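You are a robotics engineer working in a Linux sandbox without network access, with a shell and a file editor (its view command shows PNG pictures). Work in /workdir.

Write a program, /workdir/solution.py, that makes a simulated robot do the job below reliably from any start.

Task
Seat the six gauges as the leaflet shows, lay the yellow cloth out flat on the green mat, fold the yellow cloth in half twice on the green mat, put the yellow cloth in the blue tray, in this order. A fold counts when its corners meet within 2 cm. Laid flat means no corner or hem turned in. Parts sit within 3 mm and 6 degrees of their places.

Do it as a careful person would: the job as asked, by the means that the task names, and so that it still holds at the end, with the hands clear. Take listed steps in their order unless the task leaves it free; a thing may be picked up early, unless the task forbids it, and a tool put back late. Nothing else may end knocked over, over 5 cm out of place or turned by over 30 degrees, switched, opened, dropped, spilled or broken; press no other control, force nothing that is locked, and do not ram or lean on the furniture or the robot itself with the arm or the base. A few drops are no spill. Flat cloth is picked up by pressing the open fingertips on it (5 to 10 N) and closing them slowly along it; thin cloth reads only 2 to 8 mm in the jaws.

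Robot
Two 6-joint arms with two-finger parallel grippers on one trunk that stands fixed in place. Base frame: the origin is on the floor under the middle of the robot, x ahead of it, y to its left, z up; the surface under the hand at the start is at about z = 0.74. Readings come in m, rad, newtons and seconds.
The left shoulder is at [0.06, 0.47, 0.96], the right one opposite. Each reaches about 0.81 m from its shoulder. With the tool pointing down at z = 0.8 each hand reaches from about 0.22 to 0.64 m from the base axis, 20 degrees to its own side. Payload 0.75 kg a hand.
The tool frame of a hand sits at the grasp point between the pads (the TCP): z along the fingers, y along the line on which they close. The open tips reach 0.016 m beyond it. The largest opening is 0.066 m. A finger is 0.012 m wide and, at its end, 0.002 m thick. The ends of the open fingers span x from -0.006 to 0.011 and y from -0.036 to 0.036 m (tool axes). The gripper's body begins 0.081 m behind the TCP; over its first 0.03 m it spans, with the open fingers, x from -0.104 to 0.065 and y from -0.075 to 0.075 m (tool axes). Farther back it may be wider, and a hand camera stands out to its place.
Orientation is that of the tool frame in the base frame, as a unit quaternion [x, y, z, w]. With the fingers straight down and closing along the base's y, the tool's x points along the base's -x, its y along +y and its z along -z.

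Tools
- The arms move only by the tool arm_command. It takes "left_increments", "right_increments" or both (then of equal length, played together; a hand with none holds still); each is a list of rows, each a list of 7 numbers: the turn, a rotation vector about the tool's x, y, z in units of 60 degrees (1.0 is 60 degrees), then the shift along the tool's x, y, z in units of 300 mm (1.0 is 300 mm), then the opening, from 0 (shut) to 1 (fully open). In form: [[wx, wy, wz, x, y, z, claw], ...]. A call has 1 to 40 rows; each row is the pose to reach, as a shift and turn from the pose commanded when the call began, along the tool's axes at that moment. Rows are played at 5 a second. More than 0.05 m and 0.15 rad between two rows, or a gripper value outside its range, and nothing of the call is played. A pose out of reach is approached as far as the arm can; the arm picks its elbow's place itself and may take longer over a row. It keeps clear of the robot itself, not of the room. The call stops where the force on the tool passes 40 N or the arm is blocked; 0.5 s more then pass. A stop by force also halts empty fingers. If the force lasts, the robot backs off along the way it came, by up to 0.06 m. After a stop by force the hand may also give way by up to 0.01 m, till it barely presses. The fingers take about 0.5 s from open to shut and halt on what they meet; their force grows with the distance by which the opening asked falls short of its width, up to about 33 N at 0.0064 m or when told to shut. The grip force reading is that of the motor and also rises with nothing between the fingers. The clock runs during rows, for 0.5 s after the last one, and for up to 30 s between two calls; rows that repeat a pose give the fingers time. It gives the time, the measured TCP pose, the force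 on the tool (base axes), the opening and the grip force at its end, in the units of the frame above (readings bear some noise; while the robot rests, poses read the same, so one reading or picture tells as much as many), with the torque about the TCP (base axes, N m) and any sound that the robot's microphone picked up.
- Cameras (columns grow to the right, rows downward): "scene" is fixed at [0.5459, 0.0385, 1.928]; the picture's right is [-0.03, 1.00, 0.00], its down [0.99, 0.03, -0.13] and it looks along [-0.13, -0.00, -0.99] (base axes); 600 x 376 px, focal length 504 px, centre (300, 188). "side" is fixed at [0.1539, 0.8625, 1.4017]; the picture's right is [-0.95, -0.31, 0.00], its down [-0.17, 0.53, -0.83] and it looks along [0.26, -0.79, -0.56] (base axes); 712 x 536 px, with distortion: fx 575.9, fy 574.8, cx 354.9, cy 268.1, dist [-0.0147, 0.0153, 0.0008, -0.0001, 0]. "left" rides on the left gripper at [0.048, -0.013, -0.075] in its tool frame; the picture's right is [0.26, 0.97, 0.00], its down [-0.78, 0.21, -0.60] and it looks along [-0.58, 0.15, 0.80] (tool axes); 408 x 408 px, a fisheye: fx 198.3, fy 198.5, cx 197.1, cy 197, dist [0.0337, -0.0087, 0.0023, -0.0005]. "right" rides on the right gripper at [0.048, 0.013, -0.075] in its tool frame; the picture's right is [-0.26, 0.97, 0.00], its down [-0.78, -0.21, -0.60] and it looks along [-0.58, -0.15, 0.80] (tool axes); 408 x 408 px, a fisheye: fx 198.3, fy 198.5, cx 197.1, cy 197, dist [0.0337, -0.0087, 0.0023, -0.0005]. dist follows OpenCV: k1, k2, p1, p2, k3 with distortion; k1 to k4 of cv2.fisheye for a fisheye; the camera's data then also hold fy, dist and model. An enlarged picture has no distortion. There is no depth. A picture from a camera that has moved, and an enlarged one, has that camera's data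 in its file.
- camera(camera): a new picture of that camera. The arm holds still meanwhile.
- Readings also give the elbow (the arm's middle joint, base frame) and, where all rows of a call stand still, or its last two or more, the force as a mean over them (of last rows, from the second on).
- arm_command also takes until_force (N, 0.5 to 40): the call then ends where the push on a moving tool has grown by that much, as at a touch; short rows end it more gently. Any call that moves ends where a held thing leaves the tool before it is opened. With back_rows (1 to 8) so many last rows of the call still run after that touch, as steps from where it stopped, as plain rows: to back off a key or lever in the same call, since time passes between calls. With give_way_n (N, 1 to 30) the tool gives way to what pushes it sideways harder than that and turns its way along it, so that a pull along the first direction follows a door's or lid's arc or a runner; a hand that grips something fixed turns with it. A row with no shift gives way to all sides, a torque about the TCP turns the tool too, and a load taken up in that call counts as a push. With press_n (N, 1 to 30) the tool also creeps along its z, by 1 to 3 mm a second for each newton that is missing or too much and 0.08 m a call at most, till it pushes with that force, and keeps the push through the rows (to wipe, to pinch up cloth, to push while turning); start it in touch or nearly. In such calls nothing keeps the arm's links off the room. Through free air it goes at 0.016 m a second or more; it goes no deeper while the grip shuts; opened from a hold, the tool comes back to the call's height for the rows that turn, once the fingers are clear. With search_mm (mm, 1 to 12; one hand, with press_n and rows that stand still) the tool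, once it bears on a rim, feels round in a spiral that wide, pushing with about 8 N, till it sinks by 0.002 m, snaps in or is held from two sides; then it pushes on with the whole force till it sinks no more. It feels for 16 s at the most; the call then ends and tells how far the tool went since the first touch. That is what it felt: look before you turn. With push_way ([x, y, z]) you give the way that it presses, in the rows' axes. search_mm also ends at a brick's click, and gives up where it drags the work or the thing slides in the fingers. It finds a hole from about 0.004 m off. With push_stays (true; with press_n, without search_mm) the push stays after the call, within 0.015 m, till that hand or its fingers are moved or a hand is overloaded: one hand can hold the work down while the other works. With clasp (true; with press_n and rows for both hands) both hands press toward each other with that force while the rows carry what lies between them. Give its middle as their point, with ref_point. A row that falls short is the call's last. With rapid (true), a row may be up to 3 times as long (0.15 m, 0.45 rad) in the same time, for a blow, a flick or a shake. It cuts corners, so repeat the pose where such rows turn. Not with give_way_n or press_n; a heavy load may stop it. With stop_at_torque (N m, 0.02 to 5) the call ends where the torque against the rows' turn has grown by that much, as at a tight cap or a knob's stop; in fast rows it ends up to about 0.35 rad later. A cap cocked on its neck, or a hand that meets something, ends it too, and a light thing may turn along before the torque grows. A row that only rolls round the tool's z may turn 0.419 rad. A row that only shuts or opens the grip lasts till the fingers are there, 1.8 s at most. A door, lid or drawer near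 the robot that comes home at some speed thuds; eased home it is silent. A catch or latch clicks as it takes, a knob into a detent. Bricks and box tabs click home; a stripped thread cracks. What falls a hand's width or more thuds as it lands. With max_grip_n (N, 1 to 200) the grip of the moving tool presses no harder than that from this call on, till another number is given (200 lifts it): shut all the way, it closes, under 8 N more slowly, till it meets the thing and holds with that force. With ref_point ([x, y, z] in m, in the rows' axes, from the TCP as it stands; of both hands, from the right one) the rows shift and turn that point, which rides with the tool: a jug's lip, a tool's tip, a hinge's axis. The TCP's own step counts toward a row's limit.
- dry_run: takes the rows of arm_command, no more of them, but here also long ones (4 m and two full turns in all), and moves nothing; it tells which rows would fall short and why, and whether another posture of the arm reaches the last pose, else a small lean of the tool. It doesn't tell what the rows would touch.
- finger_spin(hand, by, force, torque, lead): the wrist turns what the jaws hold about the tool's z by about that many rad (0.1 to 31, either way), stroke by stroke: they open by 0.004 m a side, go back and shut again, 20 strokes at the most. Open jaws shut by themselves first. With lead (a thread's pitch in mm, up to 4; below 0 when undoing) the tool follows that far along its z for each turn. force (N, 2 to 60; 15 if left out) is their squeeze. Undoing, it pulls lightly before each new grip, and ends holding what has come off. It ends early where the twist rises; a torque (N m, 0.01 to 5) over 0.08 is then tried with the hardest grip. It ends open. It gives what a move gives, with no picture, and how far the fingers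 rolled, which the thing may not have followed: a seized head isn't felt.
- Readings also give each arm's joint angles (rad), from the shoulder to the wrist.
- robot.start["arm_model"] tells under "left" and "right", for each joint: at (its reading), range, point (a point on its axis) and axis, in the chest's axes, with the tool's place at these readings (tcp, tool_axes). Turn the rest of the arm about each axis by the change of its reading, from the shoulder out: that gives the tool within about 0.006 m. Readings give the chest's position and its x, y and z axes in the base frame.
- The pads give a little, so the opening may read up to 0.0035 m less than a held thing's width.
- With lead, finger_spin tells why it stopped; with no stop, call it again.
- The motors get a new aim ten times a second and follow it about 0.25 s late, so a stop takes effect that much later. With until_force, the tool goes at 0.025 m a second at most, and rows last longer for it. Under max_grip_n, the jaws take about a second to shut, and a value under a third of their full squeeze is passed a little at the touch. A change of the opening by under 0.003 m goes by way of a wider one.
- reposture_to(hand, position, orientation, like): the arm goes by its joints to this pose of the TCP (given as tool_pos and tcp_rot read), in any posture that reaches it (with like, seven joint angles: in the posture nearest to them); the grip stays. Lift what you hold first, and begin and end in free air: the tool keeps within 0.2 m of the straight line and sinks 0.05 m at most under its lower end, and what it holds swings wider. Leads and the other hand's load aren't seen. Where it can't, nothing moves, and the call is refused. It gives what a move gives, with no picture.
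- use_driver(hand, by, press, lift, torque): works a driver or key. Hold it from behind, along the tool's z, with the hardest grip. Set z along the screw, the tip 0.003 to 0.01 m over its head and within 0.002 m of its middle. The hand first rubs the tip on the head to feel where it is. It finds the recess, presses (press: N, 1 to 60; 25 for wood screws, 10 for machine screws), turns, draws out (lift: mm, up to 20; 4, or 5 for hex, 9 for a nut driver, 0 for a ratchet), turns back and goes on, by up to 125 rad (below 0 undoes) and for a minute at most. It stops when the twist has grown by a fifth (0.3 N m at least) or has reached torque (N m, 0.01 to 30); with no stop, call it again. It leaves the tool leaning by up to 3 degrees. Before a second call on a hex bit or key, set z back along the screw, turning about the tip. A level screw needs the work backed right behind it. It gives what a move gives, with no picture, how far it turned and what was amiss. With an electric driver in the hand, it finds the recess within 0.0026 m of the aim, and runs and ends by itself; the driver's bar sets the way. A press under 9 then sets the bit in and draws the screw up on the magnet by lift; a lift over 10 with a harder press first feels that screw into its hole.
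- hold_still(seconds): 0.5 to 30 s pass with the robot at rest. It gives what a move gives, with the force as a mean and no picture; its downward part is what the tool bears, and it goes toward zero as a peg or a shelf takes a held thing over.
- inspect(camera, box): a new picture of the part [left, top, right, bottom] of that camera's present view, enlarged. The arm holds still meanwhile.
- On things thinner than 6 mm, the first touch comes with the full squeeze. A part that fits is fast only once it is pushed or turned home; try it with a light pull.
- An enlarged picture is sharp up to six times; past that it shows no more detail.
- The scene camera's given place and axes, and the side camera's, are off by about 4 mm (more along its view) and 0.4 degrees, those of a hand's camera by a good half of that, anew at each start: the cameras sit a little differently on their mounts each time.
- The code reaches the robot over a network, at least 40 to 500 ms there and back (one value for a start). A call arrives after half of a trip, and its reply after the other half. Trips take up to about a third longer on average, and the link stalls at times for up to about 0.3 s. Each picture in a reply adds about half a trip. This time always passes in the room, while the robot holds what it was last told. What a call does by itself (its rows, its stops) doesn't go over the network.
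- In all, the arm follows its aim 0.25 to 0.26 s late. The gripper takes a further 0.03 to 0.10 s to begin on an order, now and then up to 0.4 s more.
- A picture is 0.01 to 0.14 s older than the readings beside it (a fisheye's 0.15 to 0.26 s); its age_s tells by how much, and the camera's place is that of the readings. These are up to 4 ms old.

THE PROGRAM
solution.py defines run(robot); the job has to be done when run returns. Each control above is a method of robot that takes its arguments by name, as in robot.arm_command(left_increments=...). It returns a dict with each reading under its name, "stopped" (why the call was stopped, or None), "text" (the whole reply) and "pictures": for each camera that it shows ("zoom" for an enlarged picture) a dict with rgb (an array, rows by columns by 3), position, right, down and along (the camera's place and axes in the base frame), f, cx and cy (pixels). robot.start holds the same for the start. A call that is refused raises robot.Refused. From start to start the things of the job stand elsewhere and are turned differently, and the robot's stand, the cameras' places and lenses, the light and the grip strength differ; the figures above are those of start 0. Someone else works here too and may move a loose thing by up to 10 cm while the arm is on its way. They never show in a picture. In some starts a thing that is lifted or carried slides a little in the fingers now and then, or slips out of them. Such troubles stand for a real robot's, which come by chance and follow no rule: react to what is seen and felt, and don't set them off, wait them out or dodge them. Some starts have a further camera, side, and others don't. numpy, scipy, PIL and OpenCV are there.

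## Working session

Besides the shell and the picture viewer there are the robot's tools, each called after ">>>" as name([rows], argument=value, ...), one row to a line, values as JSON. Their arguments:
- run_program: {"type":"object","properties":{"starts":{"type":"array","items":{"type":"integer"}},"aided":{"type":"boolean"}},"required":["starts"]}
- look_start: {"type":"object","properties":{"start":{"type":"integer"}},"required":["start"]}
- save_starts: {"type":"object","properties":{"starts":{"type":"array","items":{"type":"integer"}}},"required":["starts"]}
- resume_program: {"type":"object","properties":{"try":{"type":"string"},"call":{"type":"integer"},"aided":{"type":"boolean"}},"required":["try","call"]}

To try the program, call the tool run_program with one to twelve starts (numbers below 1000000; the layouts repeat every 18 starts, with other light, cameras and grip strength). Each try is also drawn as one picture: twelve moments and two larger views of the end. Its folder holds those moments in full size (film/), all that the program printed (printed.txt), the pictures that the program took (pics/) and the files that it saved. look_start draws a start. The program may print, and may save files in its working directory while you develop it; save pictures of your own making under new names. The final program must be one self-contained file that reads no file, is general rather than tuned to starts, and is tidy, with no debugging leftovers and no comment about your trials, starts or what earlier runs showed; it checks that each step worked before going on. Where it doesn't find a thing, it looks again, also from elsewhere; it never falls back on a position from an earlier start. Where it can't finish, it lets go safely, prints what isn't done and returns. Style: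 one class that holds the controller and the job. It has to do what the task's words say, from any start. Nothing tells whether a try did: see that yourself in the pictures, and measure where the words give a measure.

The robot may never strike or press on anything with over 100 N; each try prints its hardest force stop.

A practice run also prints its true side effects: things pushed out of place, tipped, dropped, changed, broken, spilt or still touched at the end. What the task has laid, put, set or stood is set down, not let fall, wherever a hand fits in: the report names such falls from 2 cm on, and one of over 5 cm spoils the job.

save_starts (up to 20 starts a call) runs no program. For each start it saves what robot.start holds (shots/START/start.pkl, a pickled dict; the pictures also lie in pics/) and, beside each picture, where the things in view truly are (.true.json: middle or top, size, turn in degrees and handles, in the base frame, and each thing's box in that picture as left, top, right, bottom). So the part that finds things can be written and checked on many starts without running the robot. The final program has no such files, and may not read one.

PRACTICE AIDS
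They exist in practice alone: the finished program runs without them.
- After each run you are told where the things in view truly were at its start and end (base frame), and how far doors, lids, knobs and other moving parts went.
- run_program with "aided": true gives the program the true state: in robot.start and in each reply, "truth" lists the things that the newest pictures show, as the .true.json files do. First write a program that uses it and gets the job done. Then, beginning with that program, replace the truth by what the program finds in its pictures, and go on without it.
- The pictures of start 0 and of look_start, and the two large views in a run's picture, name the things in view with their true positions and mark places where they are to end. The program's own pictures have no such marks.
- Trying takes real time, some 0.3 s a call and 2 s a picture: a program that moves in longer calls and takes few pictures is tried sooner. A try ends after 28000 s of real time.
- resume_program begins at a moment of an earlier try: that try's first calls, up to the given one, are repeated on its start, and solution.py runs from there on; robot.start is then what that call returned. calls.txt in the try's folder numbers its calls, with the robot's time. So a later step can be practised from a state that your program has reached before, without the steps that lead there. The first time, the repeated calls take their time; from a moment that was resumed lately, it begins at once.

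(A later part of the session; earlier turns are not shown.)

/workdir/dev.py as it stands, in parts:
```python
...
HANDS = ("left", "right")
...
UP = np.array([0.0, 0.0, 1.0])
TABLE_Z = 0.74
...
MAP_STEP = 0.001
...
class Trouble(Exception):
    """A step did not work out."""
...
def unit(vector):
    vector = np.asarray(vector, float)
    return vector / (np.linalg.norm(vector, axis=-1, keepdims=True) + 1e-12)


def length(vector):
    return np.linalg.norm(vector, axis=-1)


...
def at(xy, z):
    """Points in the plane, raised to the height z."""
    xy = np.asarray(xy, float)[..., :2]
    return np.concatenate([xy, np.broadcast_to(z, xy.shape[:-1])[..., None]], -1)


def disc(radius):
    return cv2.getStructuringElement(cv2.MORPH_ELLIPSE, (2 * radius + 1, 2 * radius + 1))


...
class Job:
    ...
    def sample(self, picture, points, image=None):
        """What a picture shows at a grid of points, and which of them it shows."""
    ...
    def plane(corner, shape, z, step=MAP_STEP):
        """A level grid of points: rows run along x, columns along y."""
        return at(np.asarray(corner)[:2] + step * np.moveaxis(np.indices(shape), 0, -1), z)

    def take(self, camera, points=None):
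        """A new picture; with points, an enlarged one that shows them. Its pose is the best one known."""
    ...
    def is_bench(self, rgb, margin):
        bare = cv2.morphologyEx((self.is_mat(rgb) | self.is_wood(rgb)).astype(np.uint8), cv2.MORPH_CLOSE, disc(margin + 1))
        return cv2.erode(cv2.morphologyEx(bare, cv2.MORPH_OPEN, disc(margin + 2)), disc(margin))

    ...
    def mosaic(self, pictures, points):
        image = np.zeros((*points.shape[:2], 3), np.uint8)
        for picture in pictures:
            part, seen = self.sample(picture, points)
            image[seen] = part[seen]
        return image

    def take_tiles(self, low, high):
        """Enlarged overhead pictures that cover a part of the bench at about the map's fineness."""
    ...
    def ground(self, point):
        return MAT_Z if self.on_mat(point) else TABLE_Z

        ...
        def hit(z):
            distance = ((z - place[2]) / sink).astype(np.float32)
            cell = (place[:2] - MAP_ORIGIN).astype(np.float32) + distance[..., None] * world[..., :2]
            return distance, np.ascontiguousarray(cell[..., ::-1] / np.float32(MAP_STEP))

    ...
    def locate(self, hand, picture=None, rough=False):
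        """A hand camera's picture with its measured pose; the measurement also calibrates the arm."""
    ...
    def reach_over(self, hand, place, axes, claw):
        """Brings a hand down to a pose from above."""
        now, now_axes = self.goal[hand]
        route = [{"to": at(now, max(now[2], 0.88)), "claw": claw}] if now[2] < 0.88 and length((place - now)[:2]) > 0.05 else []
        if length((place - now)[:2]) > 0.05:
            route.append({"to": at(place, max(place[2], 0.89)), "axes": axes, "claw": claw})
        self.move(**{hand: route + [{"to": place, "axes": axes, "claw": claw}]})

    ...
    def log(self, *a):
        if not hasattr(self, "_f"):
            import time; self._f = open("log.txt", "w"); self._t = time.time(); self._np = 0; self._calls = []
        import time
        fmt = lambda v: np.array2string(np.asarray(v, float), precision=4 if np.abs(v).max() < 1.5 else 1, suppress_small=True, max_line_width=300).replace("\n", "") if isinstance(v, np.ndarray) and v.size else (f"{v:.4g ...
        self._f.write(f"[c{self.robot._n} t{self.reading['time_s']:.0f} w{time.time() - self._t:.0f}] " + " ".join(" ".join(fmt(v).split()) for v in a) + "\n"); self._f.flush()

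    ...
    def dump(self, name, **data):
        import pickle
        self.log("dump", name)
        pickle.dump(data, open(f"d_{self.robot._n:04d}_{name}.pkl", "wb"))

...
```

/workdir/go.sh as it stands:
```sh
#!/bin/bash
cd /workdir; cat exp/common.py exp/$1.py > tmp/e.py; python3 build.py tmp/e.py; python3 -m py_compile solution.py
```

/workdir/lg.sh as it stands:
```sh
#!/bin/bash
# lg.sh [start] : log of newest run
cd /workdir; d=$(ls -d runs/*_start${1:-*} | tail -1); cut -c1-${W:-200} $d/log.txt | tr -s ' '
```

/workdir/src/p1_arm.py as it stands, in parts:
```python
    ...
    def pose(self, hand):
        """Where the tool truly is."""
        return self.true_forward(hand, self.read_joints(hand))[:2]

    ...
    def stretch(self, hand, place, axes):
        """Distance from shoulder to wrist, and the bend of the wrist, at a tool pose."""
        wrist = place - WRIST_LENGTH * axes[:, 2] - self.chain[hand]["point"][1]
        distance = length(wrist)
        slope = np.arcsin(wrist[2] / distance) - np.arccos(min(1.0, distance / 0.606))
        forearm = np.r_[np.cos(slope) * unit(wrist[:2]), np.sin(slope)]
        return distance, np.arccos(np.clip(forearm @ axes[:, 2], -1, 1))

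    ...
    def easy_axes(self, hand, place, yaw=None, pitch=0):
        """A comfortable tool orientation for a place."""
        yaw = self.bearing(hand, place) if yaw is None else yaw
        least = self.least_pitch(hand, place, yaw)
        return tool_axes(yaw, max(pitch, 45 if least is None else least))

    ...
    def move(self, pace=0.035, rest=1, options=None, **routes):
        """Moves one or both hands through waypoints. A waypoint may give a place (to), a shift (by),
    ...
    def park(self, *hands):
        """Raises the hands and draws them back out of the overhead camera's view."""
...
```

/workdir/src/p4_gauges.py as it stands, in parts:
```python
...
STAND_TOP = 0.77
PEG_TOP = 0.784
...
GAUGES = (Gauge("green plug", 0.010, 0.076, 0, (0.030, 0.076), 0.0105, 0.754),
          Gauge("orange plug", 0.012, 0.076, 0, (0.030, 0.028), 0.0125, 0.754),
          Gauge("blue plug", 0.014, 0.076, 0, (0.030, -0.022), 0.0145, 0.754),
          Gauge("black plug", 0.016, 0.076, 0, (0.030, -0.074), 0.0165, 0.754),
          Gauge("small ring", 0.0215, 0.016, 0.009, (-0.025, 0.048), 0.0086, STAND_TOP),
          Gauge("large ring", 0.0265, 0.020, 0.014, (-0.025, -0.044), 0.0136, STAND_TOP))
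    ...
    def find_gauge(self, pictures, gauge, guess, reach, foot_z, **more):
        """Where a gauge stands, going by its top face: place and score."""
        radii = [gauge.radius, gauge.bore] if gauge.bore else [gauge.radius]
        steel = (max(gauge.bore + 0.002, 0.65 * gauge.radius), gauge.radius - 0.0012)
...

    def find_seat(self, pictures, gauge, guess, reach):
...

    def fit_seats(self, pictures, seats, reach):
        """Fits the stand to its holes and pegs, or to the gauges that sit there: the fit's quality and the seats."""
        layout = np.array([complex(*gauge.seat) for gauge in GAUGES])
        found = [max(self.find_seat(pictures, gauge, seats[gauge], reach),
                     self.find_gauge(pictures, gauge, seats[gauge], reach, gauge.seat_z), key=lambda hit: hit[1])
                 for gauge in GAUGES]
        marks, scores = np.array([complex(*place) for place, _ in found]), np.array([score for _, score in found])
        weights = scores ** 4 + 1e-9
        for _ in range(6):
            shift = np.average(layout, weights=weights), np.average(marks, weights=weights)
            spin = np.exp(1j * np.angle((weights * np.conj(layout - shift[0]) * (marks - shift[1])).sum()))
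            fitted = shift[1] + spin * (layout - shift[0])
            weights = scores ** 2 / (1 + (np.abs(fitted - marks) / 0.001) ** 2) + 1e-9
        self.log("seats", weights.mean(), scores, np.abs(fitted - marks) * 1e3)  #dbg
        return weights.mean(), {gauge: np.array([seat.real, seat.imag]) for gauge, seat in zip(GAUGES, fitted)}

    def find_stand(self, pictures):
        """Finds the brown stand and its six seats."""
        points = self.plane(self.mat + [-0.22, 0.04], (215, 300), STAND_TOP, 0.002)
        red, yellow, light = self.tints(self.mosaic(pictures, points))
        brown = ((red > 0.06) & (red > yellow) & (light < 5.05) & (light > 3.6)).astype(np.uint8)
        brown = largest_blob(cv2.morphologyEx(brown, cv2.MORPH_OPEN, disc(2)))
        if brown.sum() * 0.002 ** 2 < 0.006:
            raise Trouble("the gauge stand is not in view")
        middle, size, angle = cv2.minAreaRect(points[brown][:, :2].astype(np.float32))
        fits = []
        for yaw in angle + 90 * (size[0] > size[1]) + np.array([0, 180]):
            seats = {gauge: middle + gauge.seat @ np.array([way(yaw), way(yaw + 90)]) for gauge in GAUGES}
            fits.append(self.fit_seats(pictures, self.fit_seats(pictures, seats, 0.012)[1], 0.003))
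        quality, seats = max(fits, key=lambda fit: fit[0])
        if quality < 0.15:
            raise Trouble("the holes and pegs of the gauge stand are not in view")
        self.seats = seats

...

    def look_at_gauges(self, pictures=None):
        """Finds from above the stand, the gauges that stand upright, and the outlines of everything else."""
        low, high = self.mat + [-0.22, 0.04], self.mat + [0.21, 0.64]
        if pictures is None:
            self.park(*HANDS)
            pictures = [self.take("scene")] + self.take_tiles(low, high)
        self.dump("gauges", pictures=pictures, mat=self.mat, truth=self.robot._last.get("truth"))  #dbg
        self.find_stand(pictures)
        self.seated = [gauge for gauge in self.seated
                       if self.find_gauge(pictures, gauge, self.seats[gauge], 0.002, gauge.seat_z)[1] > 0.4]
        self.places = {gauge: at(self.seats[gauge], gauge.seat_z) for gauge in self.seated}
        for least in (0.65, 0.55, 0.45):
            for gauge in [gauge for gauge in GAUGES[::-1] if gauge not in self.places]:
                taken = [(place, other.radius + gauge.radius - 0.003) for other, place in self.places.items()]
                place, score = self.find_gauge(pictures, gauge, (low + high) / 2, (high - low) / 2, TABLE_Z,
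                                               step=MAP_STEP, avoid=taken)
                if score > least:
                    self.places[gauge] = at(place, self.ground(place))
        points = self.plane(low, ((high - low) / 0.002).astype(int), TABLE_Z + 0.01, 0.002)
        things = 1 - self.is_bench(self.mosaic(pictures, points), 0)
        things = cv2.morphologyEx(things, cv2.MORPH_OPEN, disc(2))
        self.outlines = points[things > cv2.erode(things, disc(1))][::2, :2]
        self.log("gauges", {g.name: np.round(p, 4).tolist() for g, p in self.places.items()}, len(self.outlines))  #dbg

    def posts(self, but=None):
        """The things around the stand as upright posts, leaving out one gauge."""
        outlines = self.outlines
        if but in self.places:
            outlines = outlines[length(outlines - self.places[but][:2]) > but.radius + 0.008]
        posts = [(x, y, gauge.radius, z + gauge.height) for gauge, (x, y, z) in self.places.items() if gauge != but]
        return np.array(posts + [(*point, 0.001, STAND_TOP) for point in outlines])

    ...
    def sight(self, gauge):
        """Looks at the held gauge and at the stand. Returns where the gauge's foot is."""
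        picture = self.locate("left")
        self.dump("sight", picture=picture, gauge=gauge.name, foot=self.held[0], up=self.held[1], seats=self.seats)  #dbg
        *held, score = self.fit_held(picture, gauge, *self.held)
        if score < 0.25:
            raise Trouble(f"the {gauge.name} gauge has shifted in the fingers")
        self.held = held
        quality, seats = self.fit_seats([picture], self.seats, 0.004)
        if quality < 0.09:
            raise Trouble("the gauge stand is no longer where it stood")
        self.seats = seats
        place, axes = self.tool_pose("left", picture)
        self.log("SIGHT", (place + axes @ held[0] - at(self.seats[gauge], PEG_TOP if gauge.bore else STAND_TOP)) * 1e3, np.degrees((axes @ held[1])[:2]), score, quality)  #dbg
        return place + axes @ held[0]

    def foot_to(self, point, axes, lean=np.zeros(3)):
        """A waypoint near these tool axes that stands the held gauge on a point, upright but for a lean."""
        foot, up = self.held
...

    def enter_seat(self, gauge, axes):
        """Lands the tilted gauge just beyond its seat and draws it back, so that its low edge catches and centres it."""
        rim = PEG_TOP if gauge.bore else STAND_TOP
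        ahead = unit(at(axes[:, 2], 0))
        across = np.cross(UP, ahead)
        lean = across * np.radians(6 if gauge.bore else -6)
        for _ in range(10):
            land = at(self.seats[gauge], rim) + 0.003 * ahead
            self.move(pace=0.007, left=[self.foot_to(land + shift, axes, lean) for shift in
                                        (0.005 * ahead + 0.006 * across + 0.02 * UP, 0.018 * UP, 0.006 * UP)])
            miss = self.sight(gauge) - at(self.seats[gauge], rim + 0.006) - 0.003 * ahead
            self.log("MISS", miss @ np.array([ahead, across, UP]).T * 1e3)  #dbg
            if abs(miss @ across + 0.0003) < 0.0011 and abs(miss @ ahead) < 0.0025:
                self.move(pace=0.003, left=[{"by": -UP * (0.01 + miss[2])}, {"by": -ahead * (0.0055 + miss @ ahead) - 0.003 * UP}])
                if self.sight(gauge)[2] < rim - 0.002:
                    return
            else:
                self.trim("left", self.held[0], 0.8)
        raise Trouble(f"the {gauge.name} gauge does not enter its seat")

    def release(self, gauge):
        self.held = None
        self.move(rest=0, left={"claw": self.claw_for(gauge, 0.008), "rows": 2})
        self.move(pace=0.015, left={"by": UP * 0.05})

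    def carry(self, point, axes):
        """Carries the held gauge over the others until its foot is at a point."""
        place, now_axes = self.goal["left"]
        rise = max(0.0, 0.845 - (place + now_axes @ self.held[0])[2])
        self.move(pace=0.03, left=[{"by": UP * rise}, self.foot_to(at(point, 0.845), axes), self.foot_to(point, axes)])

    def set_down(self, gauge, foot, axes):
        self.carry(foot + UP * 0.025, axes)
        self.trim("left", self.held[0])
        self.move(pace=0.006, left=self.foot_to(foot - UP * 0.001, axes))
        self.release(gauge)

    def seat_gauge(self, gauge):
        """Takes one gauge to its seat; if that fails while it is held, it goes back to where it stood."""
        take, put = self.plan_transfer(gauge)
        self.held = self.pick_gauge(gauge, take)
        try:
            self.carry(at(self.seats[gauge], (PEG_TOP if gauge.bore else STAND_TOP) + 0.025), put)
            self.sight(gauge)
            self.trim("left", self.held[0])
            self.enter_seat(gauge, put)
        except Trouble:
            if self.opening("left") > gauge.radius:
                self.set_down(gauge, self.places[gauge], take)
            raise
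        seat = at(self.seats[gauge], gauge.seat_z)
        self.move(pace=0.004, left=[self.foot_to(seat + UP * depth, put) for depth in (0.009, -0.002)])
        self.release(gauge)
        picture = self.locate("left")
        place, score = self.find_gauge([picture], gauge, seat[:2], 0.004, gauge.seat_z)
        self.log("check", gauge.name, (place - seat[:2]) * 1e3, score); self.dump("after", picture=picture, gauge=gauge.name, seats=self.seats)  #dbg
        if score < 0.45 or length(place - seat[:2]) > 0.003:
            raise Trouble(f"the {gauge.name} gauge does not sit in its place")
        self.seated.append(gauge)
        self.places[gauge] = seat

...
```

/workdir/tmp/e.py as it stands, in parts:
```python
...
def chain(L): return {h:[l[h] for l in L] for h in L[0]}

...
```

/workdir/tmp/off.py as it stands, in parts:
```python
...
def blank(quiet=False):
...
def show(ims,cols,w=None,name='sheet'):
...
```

```bash
cd /workdir && python3 - <<'EOF'
import re
p=open('src/p4_gauges.py').read()

# fit_seats with prior on the turn; returns weights
old=p[p.index('    def fit_seats'):p.index('    def find_stand')]
new='''    def fit_seats(self, pictures, seats, reach):
        """Fits the stand to its holes and pegs, or to the gauges that sit there: how well each fits, and the seats."""
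        layout = np.array([complex(*seats[gauge]) for gauge in GAUGES])
        found = [max(self.find_seat(pictures, gauge, seats[gauge], reach),
                     self.find_gauge(pictures, gauge, seats[gauge], reach, gauge.seat_z), key=lambda hit: hit[1])
                 for gauge in GAUGES]
        marks, scores = np.array([complex(*place) for place, _ in found]), np.array([score for _, score in found])
        weights = scores ** 4 + 1e-9
        for _ in range(6):
            shift = np.average(layout, weights=weights), np.average(marks, weights=weights)
            spin = np.exp(1j * np.angle((weights * np.conj(layout - shift[0]) * (marks - shift[1])).sum() + 1e-4))
            fitted = shift[1] + spin * (layout - shift[0])
            weights = scores ** 4 / (1 + (np.abs(fitted - marks) / 0.001) ** 2) + 1e-9
        self.log("seats", weights ** 0.25, np.abs(fitted - marks) * 1e3)  #dbg
        return weights ** 0.25, {gauge: np.array([seat.real, seat.imag]) for gauge, seat in zip(GAUGES, fitted)}

'''
p=p.replace(old,new)
p=p.replace('''        quality, seats = max(fits, key=lambda fit: fit[0])
        if quality < 0.15:''','''        quality, seats = max(fits, key=lambda fit: fit[0].sum())
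        if (quality > 0.4).sum() < 3:''')
p=p.replace("        if quality < 0.09:\n","        if quality.max() < 0.42:\n").replace("score, quality)  #dbg","score, quality.max())  #dbg")

old=p[p.index('    def look_at_gauges'):p.index('    def posts')]
new='''    def spot_gauges(self, pictures, middle, reach, believed):
        """Adds the upright gauges that pictures show to those known; those believed seated are checked."""
        for gauge in [gauge for gauge in believed if gauge not in self.places]:
            if self.find_gauge(pictures, gauge, self.seats[gauge], 0.0025, gauge.seat_z)[1] > 0.42:
                self.seated.append(gauge)
                self.places[gauge] = at(self.seats[gauge], gauge.seat_z)
        for least in (0.65, 0.55, 0.48):
            for gauge in [gauge for gauge in GAUGES[::-1] if gauge not in self.places]:
                taken = [(place, other.radius + gauge.radius - 0.003) for other, place in self.places.items()]
                taken += [(seat, 0.03) for seat in self.seats.values()]
                place, score = self.find_gauge(pictures, gauge, middle, reach, TABLE_Z, step=MAP_STEP, avoid=taken)
                if score > least:
                    self.places[gauge] = at(place, self.ground(place))

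    def look_at_gauges(self, pictures=None):
        """Finds the stand, the gauges that stand upright, and the outlines of everything else."""
        low, high = self.mat + [-0.22, 0.04], self.mat + [0.21, 0.64]
        if pictures is None:
            self.park(*HANDS)
            pictures = [self.take("scene")] + self.take_tiles(low, high)
        self.dump("gauges", pictures=pictures, mat=self.mat, truth=self.robot._last.get("truth"))  #dbg
        self.find_stand(pictures)
        believed, self.seated, self.places = self.seated, [], {}
        self.spot_gauges(pictures, (low + high) / 2, (high - low) / 2, believed)
        for middle in self.mat + [[-0.05, 0.46], [0.06, 0.4], [-0.07, 0.26]]:
            if len(self.places) < len(GAUGES):
                place = at(middle - [0.03, 0], 0.92)
                self.reach_over("left", place, self.easy_axes("left", place, pitch=20), 1.0)
                self.spot_gauges([self.locate("left")], middle, 0.14, believed)
        points = self.plane(low, ((high - low) / 0.002).astype(int), TABLE_Z + 0.01, 0.002)
        things = cv2.morphologyEx(1 - self.is_bench(self.mosaic(pictures, points), 0), cv2.MORPH_OPEN, disc(2))
        seen = cv2.erode(self.sample(pictures[0], points)[1].astype(np.uint8), disc(4)) > 0
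        self.outlines = points[(things > cv2.erode(things, disc(1))) & seen][::2, :2]
        self.log("gauges", {g.name: np.round(p, 4).tolist() for g, p in self.places.items()}, len(self.outlines))  #dbg

'''
p=p.replace(old,new)

old=p[p.index('    def enter_seat'):p.index('    def release')]
new='''    def enter_seat(self, gauge, axes):
        """Slides the tilted gauge down toward its seat, so that its low edge catches there and centres it."""
        rim = PEG_TOP if gauge.bore else STAND_TOP
        along = unit(at(axes[:, 2], 0))
        variant = np.random.default_rng(self.robot._n).integers(2)  #dbg
        if variant or self.stretch("left", *self.foot_to(at(self.seats[gauge], rim), axes, np.cross(UP, along) * 0.19).values())[0] > 0.57: variant = 1; along = np.cross(along, UP)  #dbg
        across = np.cross(UP, along)
        lean = across * np.radians(-11 if gauge.bore else 11)
        frame = np.array([along, across, UP])

        def miss(*wanted):
            return frame @ (self.sight(gauge) - at(self.seats[gauge], rim)) - wanted

        for _ in range(8):
            seat = at(self.seats[gauge], rim)
            self.move(pace=0.007, left=[self.foot_to(seat + shift @ frame, axes, lean)
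                                        for shift in ([-0.015, 0, 0.02], [-0.01, 0, 0.009])])
            self.move(pace=0.004, left={"by": -miss(-0.006, 0, 0.004) @ frame})
            off = miss(-0.006, 0, 0.004)
            self.log("MISS", variant, off * 1e3)  #dbg
            if abs(off[1]) < 0.002 and off[0] < 0.003:
                steps = np.array([[0.0045, 0, -0.0037] - off, [0.003, 0, -0.002], [0, 0, -0.003]])
                self.move(pace=0.003, left=[{"by": step @ frame} for step in steps])
                off = miss(0, 0, 0)
                self.log("TRY", off * 1e3, np.degrees(frame[:2] @ self.pose("left")[1] @ self.held[1]))  #dbg
                if length(off[:2]) < 0.0025 and off[2] < -0.0015:
                    seat = at(self.seats[gauge], gauge.seat_z)
                    self.move(pace=0.004, left=[self.foot_to(seat + UP * depth, axes) for depth in (0.009, -0.001)])
                    off = miss(0, 0, gauge.seat_z - rim)
                    self.log("DEEP", off * 1e3, np.degrees(frame[:2] @ self.pose("left")[1] @ self.held[1]))  #dbg
                    if length(off[:2]) < 0.004 and off[2] < 0.007:
                        return
            self.move(pace=0.007, rest=0, left={"by": UP * (rim + 0.012 - seat[2])})
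        raise Trouble(f"the {gauge.name} gauge does not enter its seat")

'''
p=p.replace(old,new)
p=p.replace('''        self.move(pace=0.004, left=[self.foot_to(seat + UP * depth, put) for depth in (0.009, -0.002)])
        self.release(gauge)
''','''        self.release(gauge)
''')
open('src/p4_gauges.py','w').write(p)
EOF
./go.sh e11; cat > gs.py <<'EOF'
import re,glob,sys,numpy as np
rows={}
for f in sorted(glob.glob(f'runs/{sys.argv[1]}*/log.txt')):
    L=[l for l in open(f) if re.search('MISS|TRY|DEEP|plan|check|TROUB',l)]; name=''
    num=lambda l:[float(v) for v in re.findall(r'-?\d+\.?\d*',l.split(']',1)[1])]
    for i,l in enumerate(L):
        if 'plan' in l: name=' '.join(l.split()[4:6])
        if 'MISS' in l:
            t=num(L[i+1]) if i+1<len(L) and 'TRY' in L[i+1] else None
            d=num(L[i+2]) if t and i+2<len(L) and 'DEEP' in L[i+2] else None
            rows.setdefault((name[-4:],num(l)[0]),[]).append((num(l)[1:],t,d,name[:3]))
for k,v in sorted(rows.items()):
    M=np.array([r[0] for r in v]); print(k,len(v),'miss',M.mean(0).round(1),M.std(0).round(1))
    T=[r for r in v if r[1]]; ok=[r for r in T if r[2]]
    if ok: print(' tried',len(T),'ok',len(ok),'in-hole',np.mean([r[1] for r in ok],0).round(1),np.std([r[1] for r in ok],0).round(1),'deep',np.mean([r[2] for r in ok],0).round(1),np.std([r[2] for r in ok],0).round(1))
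    for r in T:
        if r not in ok: print('  ',r[3],np.round(r[0],1),np.round(r[1],1))
EOF
```

```text
(no output)
```

>>> run_program(starts=[21,24,27,35,38,44])

```text
start 21: the program ran to its end; ended at 285 s after 178 calls; force stops 0; side effects: none; picture: runs/026_start21/film.png
truly, at the start (base frame, m): green plug gauge middle [0.359, 0.158, 0.778], turned 139.0 degrees; orange plug gauge middle [0.404, 0.238, 0.778], turned 56.0 degrees; blue plug gauge middle [0.359, 0.373, 0.778], turned 77.0 degrees; black plug gauge middle [0.493, 0.293, 0.778], turned -75.0 degrees; small ring gauge middle [0.341, 0.296, 0.748], turned 77.0 degrees; large ring gauge middle [0.483, 0.192, 0.75], turned -93.0 degrees; yellow cloth middle [0.414, -0.431, 0.757], its own corners [[0.323, -0.428, 0.741], [0.39, -0.515, 0.742], [0.428, -0.516, 0.77], [0.453, -0.299, 0.742]], 28% lying open; green mat top [0.511, -0.08, 0.743], turned 90.0 degrees; cloth tray top [0.636, -0.415, 0.744], turned -90.0 degrees; blue tray middle [0.636, -0.415, 0.755], turned -90.0 degrees
truly, at the end (base frame, m): green plug gauge middle [0.617, 0.33, 0.792], turned 173.0 degrees; orange plug gauge middle [0.617, 0.283, 0.792], turned 73.0 degrees; blue plug gauge middle [0.617, 0.232, 0.792], turned 133.0 degrees; black plug gauge middle [0.617, 0.181, 0.792], turned -39.0 degrees; small ring gauge middle [0.562, 0.302, 0.778], turned 141.0 degrees; large ring gauge middle [0.562, 0.21, 0.78], turned -86.0 degrees; yellow cloth middle [0.414, -0.431, 0.757], its own corners [[0.323, -0.428, 0.741], [0.39, -0.515, 0.742], [0.428, -0.516, 0.77], [0.453, -0.299, 0.742]], 28% lying open; green mat top [0.511, -0.08, 0.743], turned 90.0 degrees; cloth tray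 top [0.636, -0.415, 0.744], turned -90.0 degrees
Trying again: the gauge stand is no longer where it stood

start 24: the program ran to its end; ended at 548 s after 303 calls; force stops 0; side effects: none; picture: runs/026_start24/film.png
truly, at the start (base frame, m): green plug gauge middle [0.294, 0.396, 0.778], turned 69.0 degrees; orange plug gauge middle [0.315, 0.206, 0.778], turned -22.0 degrees; blue plug gauge middle [0.388, 0.423, 0.778], turned 13.0 degrees; black plug gauge middle [0.303, 0.263, 0.778], turned -62.0 degrees; small ring gauge middle [0.421, 0.352, 0.748], turned 102.0 degrees; large ring gauge middle [0.43, 0.277, 0.75], turned -69.0 degrees; yellow cloth middle [0.384, -0.365, 0.762], its own corners [[0.311, -0.377, 0.755], [0.346, -0.46, 0.742], [0.34, -0.42, 0.781], [0.427, -0.267, 0.741]], 21% lying open; green mat top [0.461, -0.03, 0.743], turned 90.0 degrees; cloth tray top [0.586, -0.365, 0.744], turned -90.0 degrees; gauge stand middle [0.536, 0.305, 0.762], turned -90.0 degrees
truly, at the end (base frame, m): green plug gauge middle [0.567, 0.381, 0.792], turned -163.0 degrees; orange plug gauge middle [0.568, 0.333, 0.792], turned 10.0 degrees; blue plug gauge middle [0.568, 0.283, 0.792], turned 1.0 degrees; black plug gauge middle [0.569, 0.231, 0.792], turned -67.0 degrees; small ring gauge middle [0.513, 0.352, 0.778], turned 132.0 degrees; large ring gauge middle [0.501, 0.273, 0.789], turned -53.0 degrees; yellow cloth middle [0.384, -0.365, 0.762], its own corners [[0.311, -0.377, 0.755], [0.346, -0.46, 0.742], [0.34, -0.42, 0.781], [0.427, -0.267, 0.741]], 21% lying open; green mat top [0.461, -0.03, 0.743], turned 90.0 degrees; cloth tray top [0.586, -0.365, 0.744], turned -90.0 degrees; gauge stand middle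 [0.538, 0.305, 0.762], turned -89.0 degrees; knurled spindle nut middle [0.506, 0.54, 0.749], turned -90.0 degrees; ball bearing middle [0.365, 0.622, 0.746], turned -91.0 degrees; encoder disc middle [0.462, 0.626, 0.746], turned -86.0 degrees
Trying again: the gauge stand is no longer where it stood
Trying again: the gauge stand is no longer where it stood
Trying again: stopped in row 9 (left hand): the held thing left the tool; the commanded pose is now the measured one
Trying again: a pose is out of reach
Trying again: the large ring gauge is not in view
Trying again: the large ring gauge is not in view
Trying again: the large ring gauge is not in view
Trying again: the large ring gauge is not in view

start 27: the program ran to its end; ended at 299 s after 212 calls; force stops 0; side effects: none; picture: runs/026_start27/film.png
truly, at the start (base frame, m): green plug gauge middle [0.307, 0.277, 0.778], turned 156.0 degrees; orange plug gauge middle [0.371, 0.408, 0.778], turned 45.0 degrees; blue plug gauge middle [0.406, 0.279, 0.778], turned -116.0 degrees; black plug gauge middle [0.29, 0.517, 0.778], turned -46.0 degrees; small ring gauge middle [0.443, 0.486, 0.748], turned 22.0 degrees; large ring gauge middle [0.301, 0.215, 0.75], turned 109.0 degrees; yellow cloth middle [0.4, -0.42, 0.763], its own corners [[0.307, -0.442, 0.751], [0.355, -0.51, 0.742], [0.355, -0.478, 0.781], [0.47, -0.29, 0.743]], 25% lying open; green mat top [0.461, -0.03, 0.743], turned 90.0 degrees; cloth tray top [0.586, -0.365, 0.744], turned -90.0 degrees; gauge stand middle [0.536, 0.305, 0.762], turned -90.0 degrees
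truly, at the end (base frame, m): green plug gauge middle [0.567, 0.381, 0.792], turned -177.0 degrees; orange plug gauge middle [0.567, 0.333, 0.792], turned 41.0 degrees; blue plug gauge middle [0.567, 0.283, 0.792], turned -108.0 degrees; black plug gauge middle [0.566, 0.231, 0.792], turned 17.0 degrees; small ring gauge middle [0.512, 0.353, 0.778], turned 36.0 degrees; large ring gauge middle [0.301, 0.215, 0.75], turned 109.0 degrees; yellow cloth middle [0.4, -0.42, 0.763], its own corners [[0.307, -0.442, 0.751], [0.355, -0.51, 0.742], [0.355, -0.478, 0.781], [0.47, -0.29, 0.743]], 25% lying open; green mat top [0.461, -0.03, 0.743], turned 90.0 degrees; cloth tray top [0.586, -0.365, 0.744], turned -90.0 degrees; gauge stand middle [0.537, 0.305, 0.762], turned -90.0 degrees; knurled spindle nut middle [0.506, 0.54, 0.749], turned -90.0 degrees; ball bearing middle [0.366, 0.622, 0.746], turned -91.0 degrees; encoder disc middle [0.463, 0.626, 0.746], turned -86.0 degrees
Trying again: the small ring gauge does not sit in its place
Trying again: the small ring gauge is not in view
Trying again: the small ring gauge is not in view
Trying again: the small ring gauge is not in view
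Trying again: the small ring gauge is not in view
Trying again: the small ring gauge is not in view
Trying again: the small ring gauge is not in view
Trying again: the small ring gauge is not in view

start 35: the program ran to its end; ended at 370 s after 261 calls; force stops 0; side effects: none; picture: runs/026_start35/film.png
truly, at the start (base frame, m): green plug gauge middle [0.506, 0.319, 0.778], turned -67.0 degrees; orange plug gauge middle [0.402, 0.352, 0.778], turned -3.0 degrees; blue plug gauge middle [0.618, 0.44, 0.778], turned -175.0 degrees; black plug gauge middle [0.472, 0.488, 0.778], turned 120.0 degrees; small ring gauge middle [0.433, 0.279, 0.748], turned -109.0 degrees; large ring gauge middle [0.522, 0.233, 0.75], turned -77.0 degrees; yellow cloth middle [0.497, -0.386, 0.764], its own corners [[0.4, -0.36, 0.753], [0.467, -0.468, 0.742], [0.448, -0.445, 0.771], [0.538, -0.296, 0.744]], 19% lying open; green mat top [0.561, -0.03, 0.743], turned 90.0 degrees; cloth tray top [0.686, -0.365, 0.744], turned -90.0 degrees; thrust washer middle [0.469, 0.722, 0.744], turned -91.0 degrees; ball bearing middle [0.466, 0.622, 0.746], turned -91.0 degrees; narrow spacer middle [0.561, 0.722, 0.755], turned -88.0 degrees; encoder disc middle [0.563, 0.626, 0.746], turned -86.0 degrees; upright spindle middle [0.591, 0.87, 0.828], turned -90.0 degrees; blue tray middle [0.686, -0.365, 0.755], turned -90.0 degrees; spindle housing middle [0.658, 0.619, 0.773], turned -97.0 degrees
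truly, at the end (base frame, m): green plug gauge middle [0.667, 0.381, 0.792], turned -57.0 degrees; orange plug gauge middle [0.667, 0.333, 0.792], turned 34.0 degrees; blue plug gauge middle [0.667, 0.283, 0.792], turned -179.0 degrees; black plug gauge middle [0.666, 0.231, 0.792], turned 146.0 degrees; small ring gauge middle [0.612, 0.353, 0.778], turned -81.0 degrees; large ring gauge middle [0.611, 0.261, 0.78], turned -71.0 degrees; yellow cloth middle [0.497, -0.386, 0.764], its own corners [[0.4, -0.36, 0.753], [0.467, -0.468, 0.742], [0.448, -0.445, 0.771], [0.538, -0.296, 0.744]], 19% lying open; green mat top [0.561, -0.03, 0.743], turned 90.0 degrees; cloth tray top [0.686, -0.365, 0.744], turned -90.0 degrees
Trying again: the small ring gauge does not enter its seat

start 38: the program ran to its end; ended at 250 s after 178 calls; force stops 0; side effects: none; picture: runs/026_start38/film.png
truly, at the start (base frame, m): green plug gauge middle [0.304, 0.08, 0.778], turned -22.0 degrees; orange plug gauge middle [0.355, 0.314, 0.778], turned -51.0 degrees; blue plug gauge middle [0.424, 0.256, 0.778], turned -6.0 degrees; black plug gauge middle [0.32, 0.217, 0.778], turned -40.0 degrees; small ring gauge middle [0.415, 0.347, 0.748], turned -18.0 degrees; large ring gauge middle [0.379, 0.111, 0.75], turned 79.0 degrees; yellow cloth middle [0.389, -0.525, 0.76], its own corners [[0.323, -0.467, 0.767], [0.364, -0.608, 0.742], [0.347, -0.574, 0.783], [0.394, -0.398, 0.741]], 23% lying open; green mat top [0.461, -0.13, 0.743], turned 90.0 degrees; cloth tray top [0.586, -0.465, 0.744], turned -90.0 degrees; gauge stand middle [0.536, 0.205, 0.762], turned -90.0 degrees; blue tray middle [0.586, -0.465, 0.755], turned -90.0 degrees
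truly, at the end (base frame, m): green plug gauge middle [0.297, 0.108, 0.75], turned 14.0 degrees; orange plug gauge middle [0.355, 0.314, 0.778], turned -51.0 degrees; blue plug gauge middle [0.424, 0.256, 0.778], turned -6.0 degrees; black plug gauge middle [0.32, 0.217, 0.778], turned -40.0 degrees; small ring gauge middle [0.415, 0.347, 0.748], turned -18.0 degrees; large ring gauge middle [0.379, 0.111, 0.75], turned 79.0 degrees; yellow cloth middle [0.389, -0.525, 0.76], its own corners [[0.323, -0.467, 0.767], [0.364, -0.608, 0.742], [0.347, -0.574, 0.783], [0.394, -0.398, 0.741]], 23% lying open; green mat top [0.461, -0.13, 0.743], turned 90.0 degrees; cloth tray top [0.586, -0.465, 0.744], turned -90.0 degrees; gauge stand middle [0.536, 0.205, 0.762], turned -90.0 degrees; knurled spindle nut middle [0.506, 0.44, 0.749], turned -90.0 degrees; ball bearing middle [0.366, 0.522, 0.746], turned -91.0 degrees; encoder disc middle [0.463, 0.526, 0.746], turned -86.0 degrees
Trying again: the green plug gauge does not enter its seat
Trying again: the green plug gauge is not in view
Trying again: the green plug gauge is not in view
Trying again: the green plug gauge is not in view
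Trying again: the green plug gauge is not in view
Trying again: the green plug gauge is not in view
Trying again: the green plug gauge is not in view
Trying again: the green plug gauge is not in view

start 44: the program ran to its end; ended at 268 s after 204 calls; force stops 0; side effects: none; picture: runs/026_start44/film.png
truly, at the start (base frame, m): green plug gauge middle [0.49, 0.268, 0.778], turned -117.0 degrees; orange plug gauge middle [0.486, 0.221, 0.778], turned 19.0 degrees; blue plug gauge middle [0.332, 0.305, 0.778], turned -124.0 degrees; black plug gauge middle [0.34, 0.245, 0.778], turned -2.0 degrees; small ring gauge middle [0.446, 0.375, 0.748], turned 133.0 degrees; large ring gauge middle [0.476, 0.478, 0.75], turned 43.0 degrees; yellow cloth middle [0.382, -0.397, 0.761], its own corners [[0.317, -0.393, 0.763], [0.343, -0.469, 0.742], [0.319, -0.442, 0.769], [0.428, -0.301, 0.741]], 20% lying open; green mat top [0.511, -0.03, 0.743], turned 90.0 degrees; cloth tray top [0.636, -0.365, 0.744], turned -90.0 degrees; gauge stand middle [0.586, 0.305, 0.762], turned -90.0 degrees
truly, at the end (base frame, m): green plug gauge middle [0.615, 0.381, 0.792], turned -102.0 degrees; orange plug gauge middle [0.614, 0.333, 0.792], turned 34.0 degrees; blue plug gauge middle [0.612, 0.283, 0.792], turned -113.0 degrees; black plug gauge middle [0.611, 0.231, 0.792], turned 62.0 degrees; small ring gauge middle [0.559, 0.354, 0.778], turned 162.0 degrees; large ring gauge middle [0.556, 0.262, 0.78], turned 17.0 degrees; yellow cloth middle [0.382, -0.397, 0.761], its own corners [[0.317, -0.393, 0.763], [0.343, -0.469, 0.742], [0.319, -0.442, 0.769], [0.428, -0.301, 0.741]], 20% lying open; green mat top [0.511, -0.03, 0.743],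 turned 90.0 degrees; cloth tray top [0.636, -0.365, 0.744], turned -90.0 degrees
```

```bash
cd /workdir; python3 gs.py 026 | cut -c1-170
```

```text
('plug', 0.0) 4 miss [-0.3 -0.4 -0.3] [1.2 0.6 0.2]
 tried 4 ok 4 in-hole [-1.2 -0.2 -4.  12.6  0.1] [0.2 0.1 0.6 0.7 0.3] deep [-0.7 -0.2  0.3  1.6  0.1] [0.3 0.3 0.8 0.8 0.2]
('plug', 1.0) 45 miss [-0.3 -0.5 -0.8] [1.1 1.5 1.8]
 tried 36 ok 16 in-hole [-0.6 -0.4 -3.1 11.3  0.9] [0.5 0.6 0.9 0.9 1. ] deep [ 0.3 -0.9  0.4  0.2  1.4] [0.7 1.2 0.9 0.8 1.2]
   gre [-2.8  1.9 -0. ] [-0.5 -1.5 -0.5 11.5  0.3]
   gre [-0.2 -1.1 -3.9] [ 1.4  0.5  0.9 11.  -4.2]
   blu [-0.4 -1.1 -0.9] [ 0.3  2.1  2.5 11.   0.2]
   bla [-0.1 -0.4 -0.4] [ 0.2 -0.3 -1.2 11.1  0.2]
   bla [ 0.1 -1.7 -2.7] [ 0.4  1.8  1.3 10.8 -0.7]
   ora [-0.8 -1.3 -2.9] [-0.8  1.8  0.8 13.1  0.7]
   ora [ 2.3 -1.7 -3.2] [ 0.2  2.2  1.6 12.1 -0.2]
   blu [0.7 0.9 2.1] [-2.6  2.4  0.9 12.7  0.5]
   blu [-1.9 -0.3 -1.3] [-2.1  2.9  1.8 12.6  0.1]
   blu [-0.2  1.3 -0.2] [-0.6  1.9  1.6 12.8  1.2]
   gre [-1.9 -0.4 -1.9] [-0.2 -0.4 -0.4 12.3  1.9]
   gre [-0.8 -2.  -3.9] [ 3.1  3.8  1.9 10.2 -3.6]
   gre [ 0.6 -0.9 -1.6] [ 1.3  0.4  0.1 10.6  1.7]
   gre [ 0.3 -0.6 -4.7] [ 0.9 -1.2  2.9 11.   0.4]
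   gre [-2.1 -1.5 -4.2] [ 3.6  2.5  1.8 11.6 -2. ]
   gre [ 1.8 -1.5  0.9] [1.9 5.4 0.7 9.5 0.9]
   blu [-0.5 -1.1 -2. ] [-0.2  0.9  1.1 10.8  0.9]
   blu [ 0.6 -1.4 -0.9] [-0.3  1.1  1.4 10.8  0.9]
   blu [0.4 0.4 1.8] [-0.2 -0.7  1.2 10.8  2.2]
   blu [-0.5 -0.3 -0.6] [ 0.3 -0.6  0.7 10.5 -1.4]
('ring', 0.0) 19 miss [ 0.2 -0.3  1.2] [0.9 1.6 3.2]
 tried 14 ok 2 in-hole [ 0.8 -1.5 -3.9 -8.6  1.2] [0.  0.6 2.2 1.7 0.1] deep [-1.  -1.   0.8  0.8  0.2] [1.4 0.7 0.4 0.6 0.7]
   sma [ 0.8 -0.4  0.7] [  0.1  -0.5  -1.3 -10.7   0.3]
   lar [-0.4  1.2 -0.7] [  1.8  -1.7  -2.1 -10.8   0. ]
   lar [-0.9  1.3  0.7] [-0.1 -3.3 -5.3 -6.8 -1.1]
   lar [ 0.8  0.  -0.3] [ 0.1 -1.1 -0.6 -6.5 -0.3]
   lar [-0.1  0.8 10.5] [ 0.1 -2.9 -1.4 -0.7 -0. ]
   sma [ 0.5 -0.3  0.6] [ -0.9   0.8  -0.6 -10.3  -1.1]
   sma [-0.7 -1.9 -1.6] [ 2.4 -0.6 -1.6 -3.1  0.2]
   sma [-1.2 -0.2 -0.3] [ 2.2 -0.3 -0.7 -3.9 -0.9]
   sma [-0.4 -0.2  0.3] [ 1.4  0.8 -0.2 -7.  -2.9]
   sma [-0.2  0.1  0.1] [  1.9  -1.7  -4.5 -11.1  -1.4]
   sma [ 1.1  0.1 -0.1] [  2.1  -1.6  -2.8 -11.3  -1.5]
   sma [-0.5  0.7 -0.2] [ 2.  -0.1 -1.  -8.2 -1.1]
('ring', 1.0) 13 miss [0.  0.  0.2] [1.  0.7 0.6]
 tried 13 ok 6 in-hole [  1.2   0.2  -3.1 -10.3  -0.1] [0.4 0.7 1.  0.8 1.3] deep [ 0.2 -0.5  0.8  0.2 -0.1] [0.4 0.7 0.8 0.8 1.2]
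   sma [0.4 0.5 0.5] [  1.    1.6  -0.  -11.   -0. ]
   lar [ 0.9 -0.7  0.2] [  1.    2.   -0.8 -11.1   2.8]
   lar [-0.1 -0.5  1. ] [  1.8   2.    0.1 -10.8   1.3]
   lar [1.8 0.2 0. ] [  1.2   0.4  -1.4 -10.7   0.3]
   lar [0.7 0.3 0. ] [  2.7   0.4  -3.2 -11.5   0.2]
   lar [-0.3  0.1  0.6] [  2.6   0.6  -3.6 -11.2   0.4]
   lar [ 0.2 -0.7 -1.3] [  2.5  -0.1  -1.3 -11.1   0.4]
```

```bash
cd /workdir && W=150 ./lg.sh 35 | grep -E "plan|SIGHT|seats|MISS|TRY" | awk '/plan small/{p=1} p' | head -24 | cut -c1-140; python3 - <<'EOF'
import sys; sys.path.insert(0,'/workdir/tmp')
from off import *
j=blank()
print(j.chain['left']['range'])
fs=[f for f in sorted(glob.glob('/workdir/runs/026_start35/d_*_sight.pkl')) if L(f)['gauge']=='small ring'][:4]
fs+=[f for f in sorted(glob.glob('/workdir/runs/026_start24/d_*_sight.pkl')) if L(f)['gauge']=='large ring'][:4]
show([L(f)['picture']['rgb'][40:330,50:340] for f in fs],4,330)
EOF
```

```text
[c149 t210 w232] plan small ring 5.2 14 -37.42 -12.29
[c155 t221 w243] seats [0.0586 0.5918 0.0244 0.2593 0.1378 0.7515] [2.9 0.4 5.6 1. 1.1 0.1]
[c155 t221 w243] SIGHT [ 2. -4.1 25.4] [-1.014 -0.9052] 0.589 0.7515
[c157 t224 w246] seats [0.1727 0.3629 0.032 0.0237 0.0772 0.6409] [2. 0.9 4. 3.7 2.9 0.1]
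[c157 t224 w246] SIGHT [-10.4 2.5 6.7] [-10.2 0.8] 0.6055 0.6409
[c159 t226 w249] seats [0.2005 0.3179 0.0297 0.0595 0.0852 0.6769] [1.5 1.1 4.4 1.7 4.7 0.1]
[c159 t226 w249] SIGHT [-5.4 0.9 4.6] [-10.2 0.9] 0.5949 0.6769
[c159 t226 w249] MISS 0 [ 0.5463 -0.3077 0.588 ]
[c161 t229 w253] seats [0.0943 0.2517 0.0616 0.0429 0.1127 0.656 ] [2.3 2. 0.3 3.1 2.7 0. ]
[c161 t229 w253] SIGHT [-0.6884 0.995 -0.6014] [-10.3 1.2] 0.6506 0.656
[c161 t229 w253] TRY [-0.8844 0.8256 -0.6014] [-10.3 -1.1]
[c164 t233 w257] seats [0.2272 0.4825 0.0333 0.0216 0.0552 0.6894] [1.6 0.2 4.2 3.3 4.4 0. ]
[c164 t233 w257] SIGHT [-11.3 6. 8.3] [-10.4 0.7] 0.6023 0.6894
[c166 t235 w261] seats [0.0993 0.3525 0.051 0.0481 0.0967 0.6893] [2.8 0.7 3.2 1.7 2. 0.1]
[c166 t235 w261] SIGHT [-5.5 -1. 4. ] [-10.3 0.8] 0.6064 0.6893
[c166 t235 w261] MISS 0 [ 0.9 -2.1 -0. ]
[c169 t239 w265] seats [0.3517 0.4349 0.0174 0.0401 0.0674 0.6793] [0.4 0.4 3.5 3.7 3.2 0.1]
[c169 t239 w265] SIGHT [-11.2 5.3 10. ] [-10.3 1.2] 0.5981 0.6793
[c171 t242 w268] seats [0.0975 0.3407 0.0472 0.0659 0.0759 0.6231] [3.1 0.6 3.5 1.9 3.9 0.1]
[c171 t242 w268] SIGHT [-7. -0.4 2.4] [-10. 1.2] 0.6262 0.6231
[c171 t242 w268] MISS 0 [-0.7 -1.9 -1.6]
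[c173 t244 w271] seats [0.0607 0.2535 0.0303 0.0381 0.083 0.6513] [4.4 1.1 2.2 3.4 2.8 0. ]
[c173 t244 w271] SIGHT [ 2.3 -1.1 -1.6] [-3. 0.9] 0.5324 0.6513
[c173 t244 w271] TRY [ 2.4 -0.6 -1.6] [-3.1 0.2]
[[-3.05433  3.05433]
 [-1.81514  1.22173]
 [ 0.03491  3.10669]
 [-3.05433  3.05433]
 [-1.8326   2.19911]
 [-3.05433  3.05433]]
```

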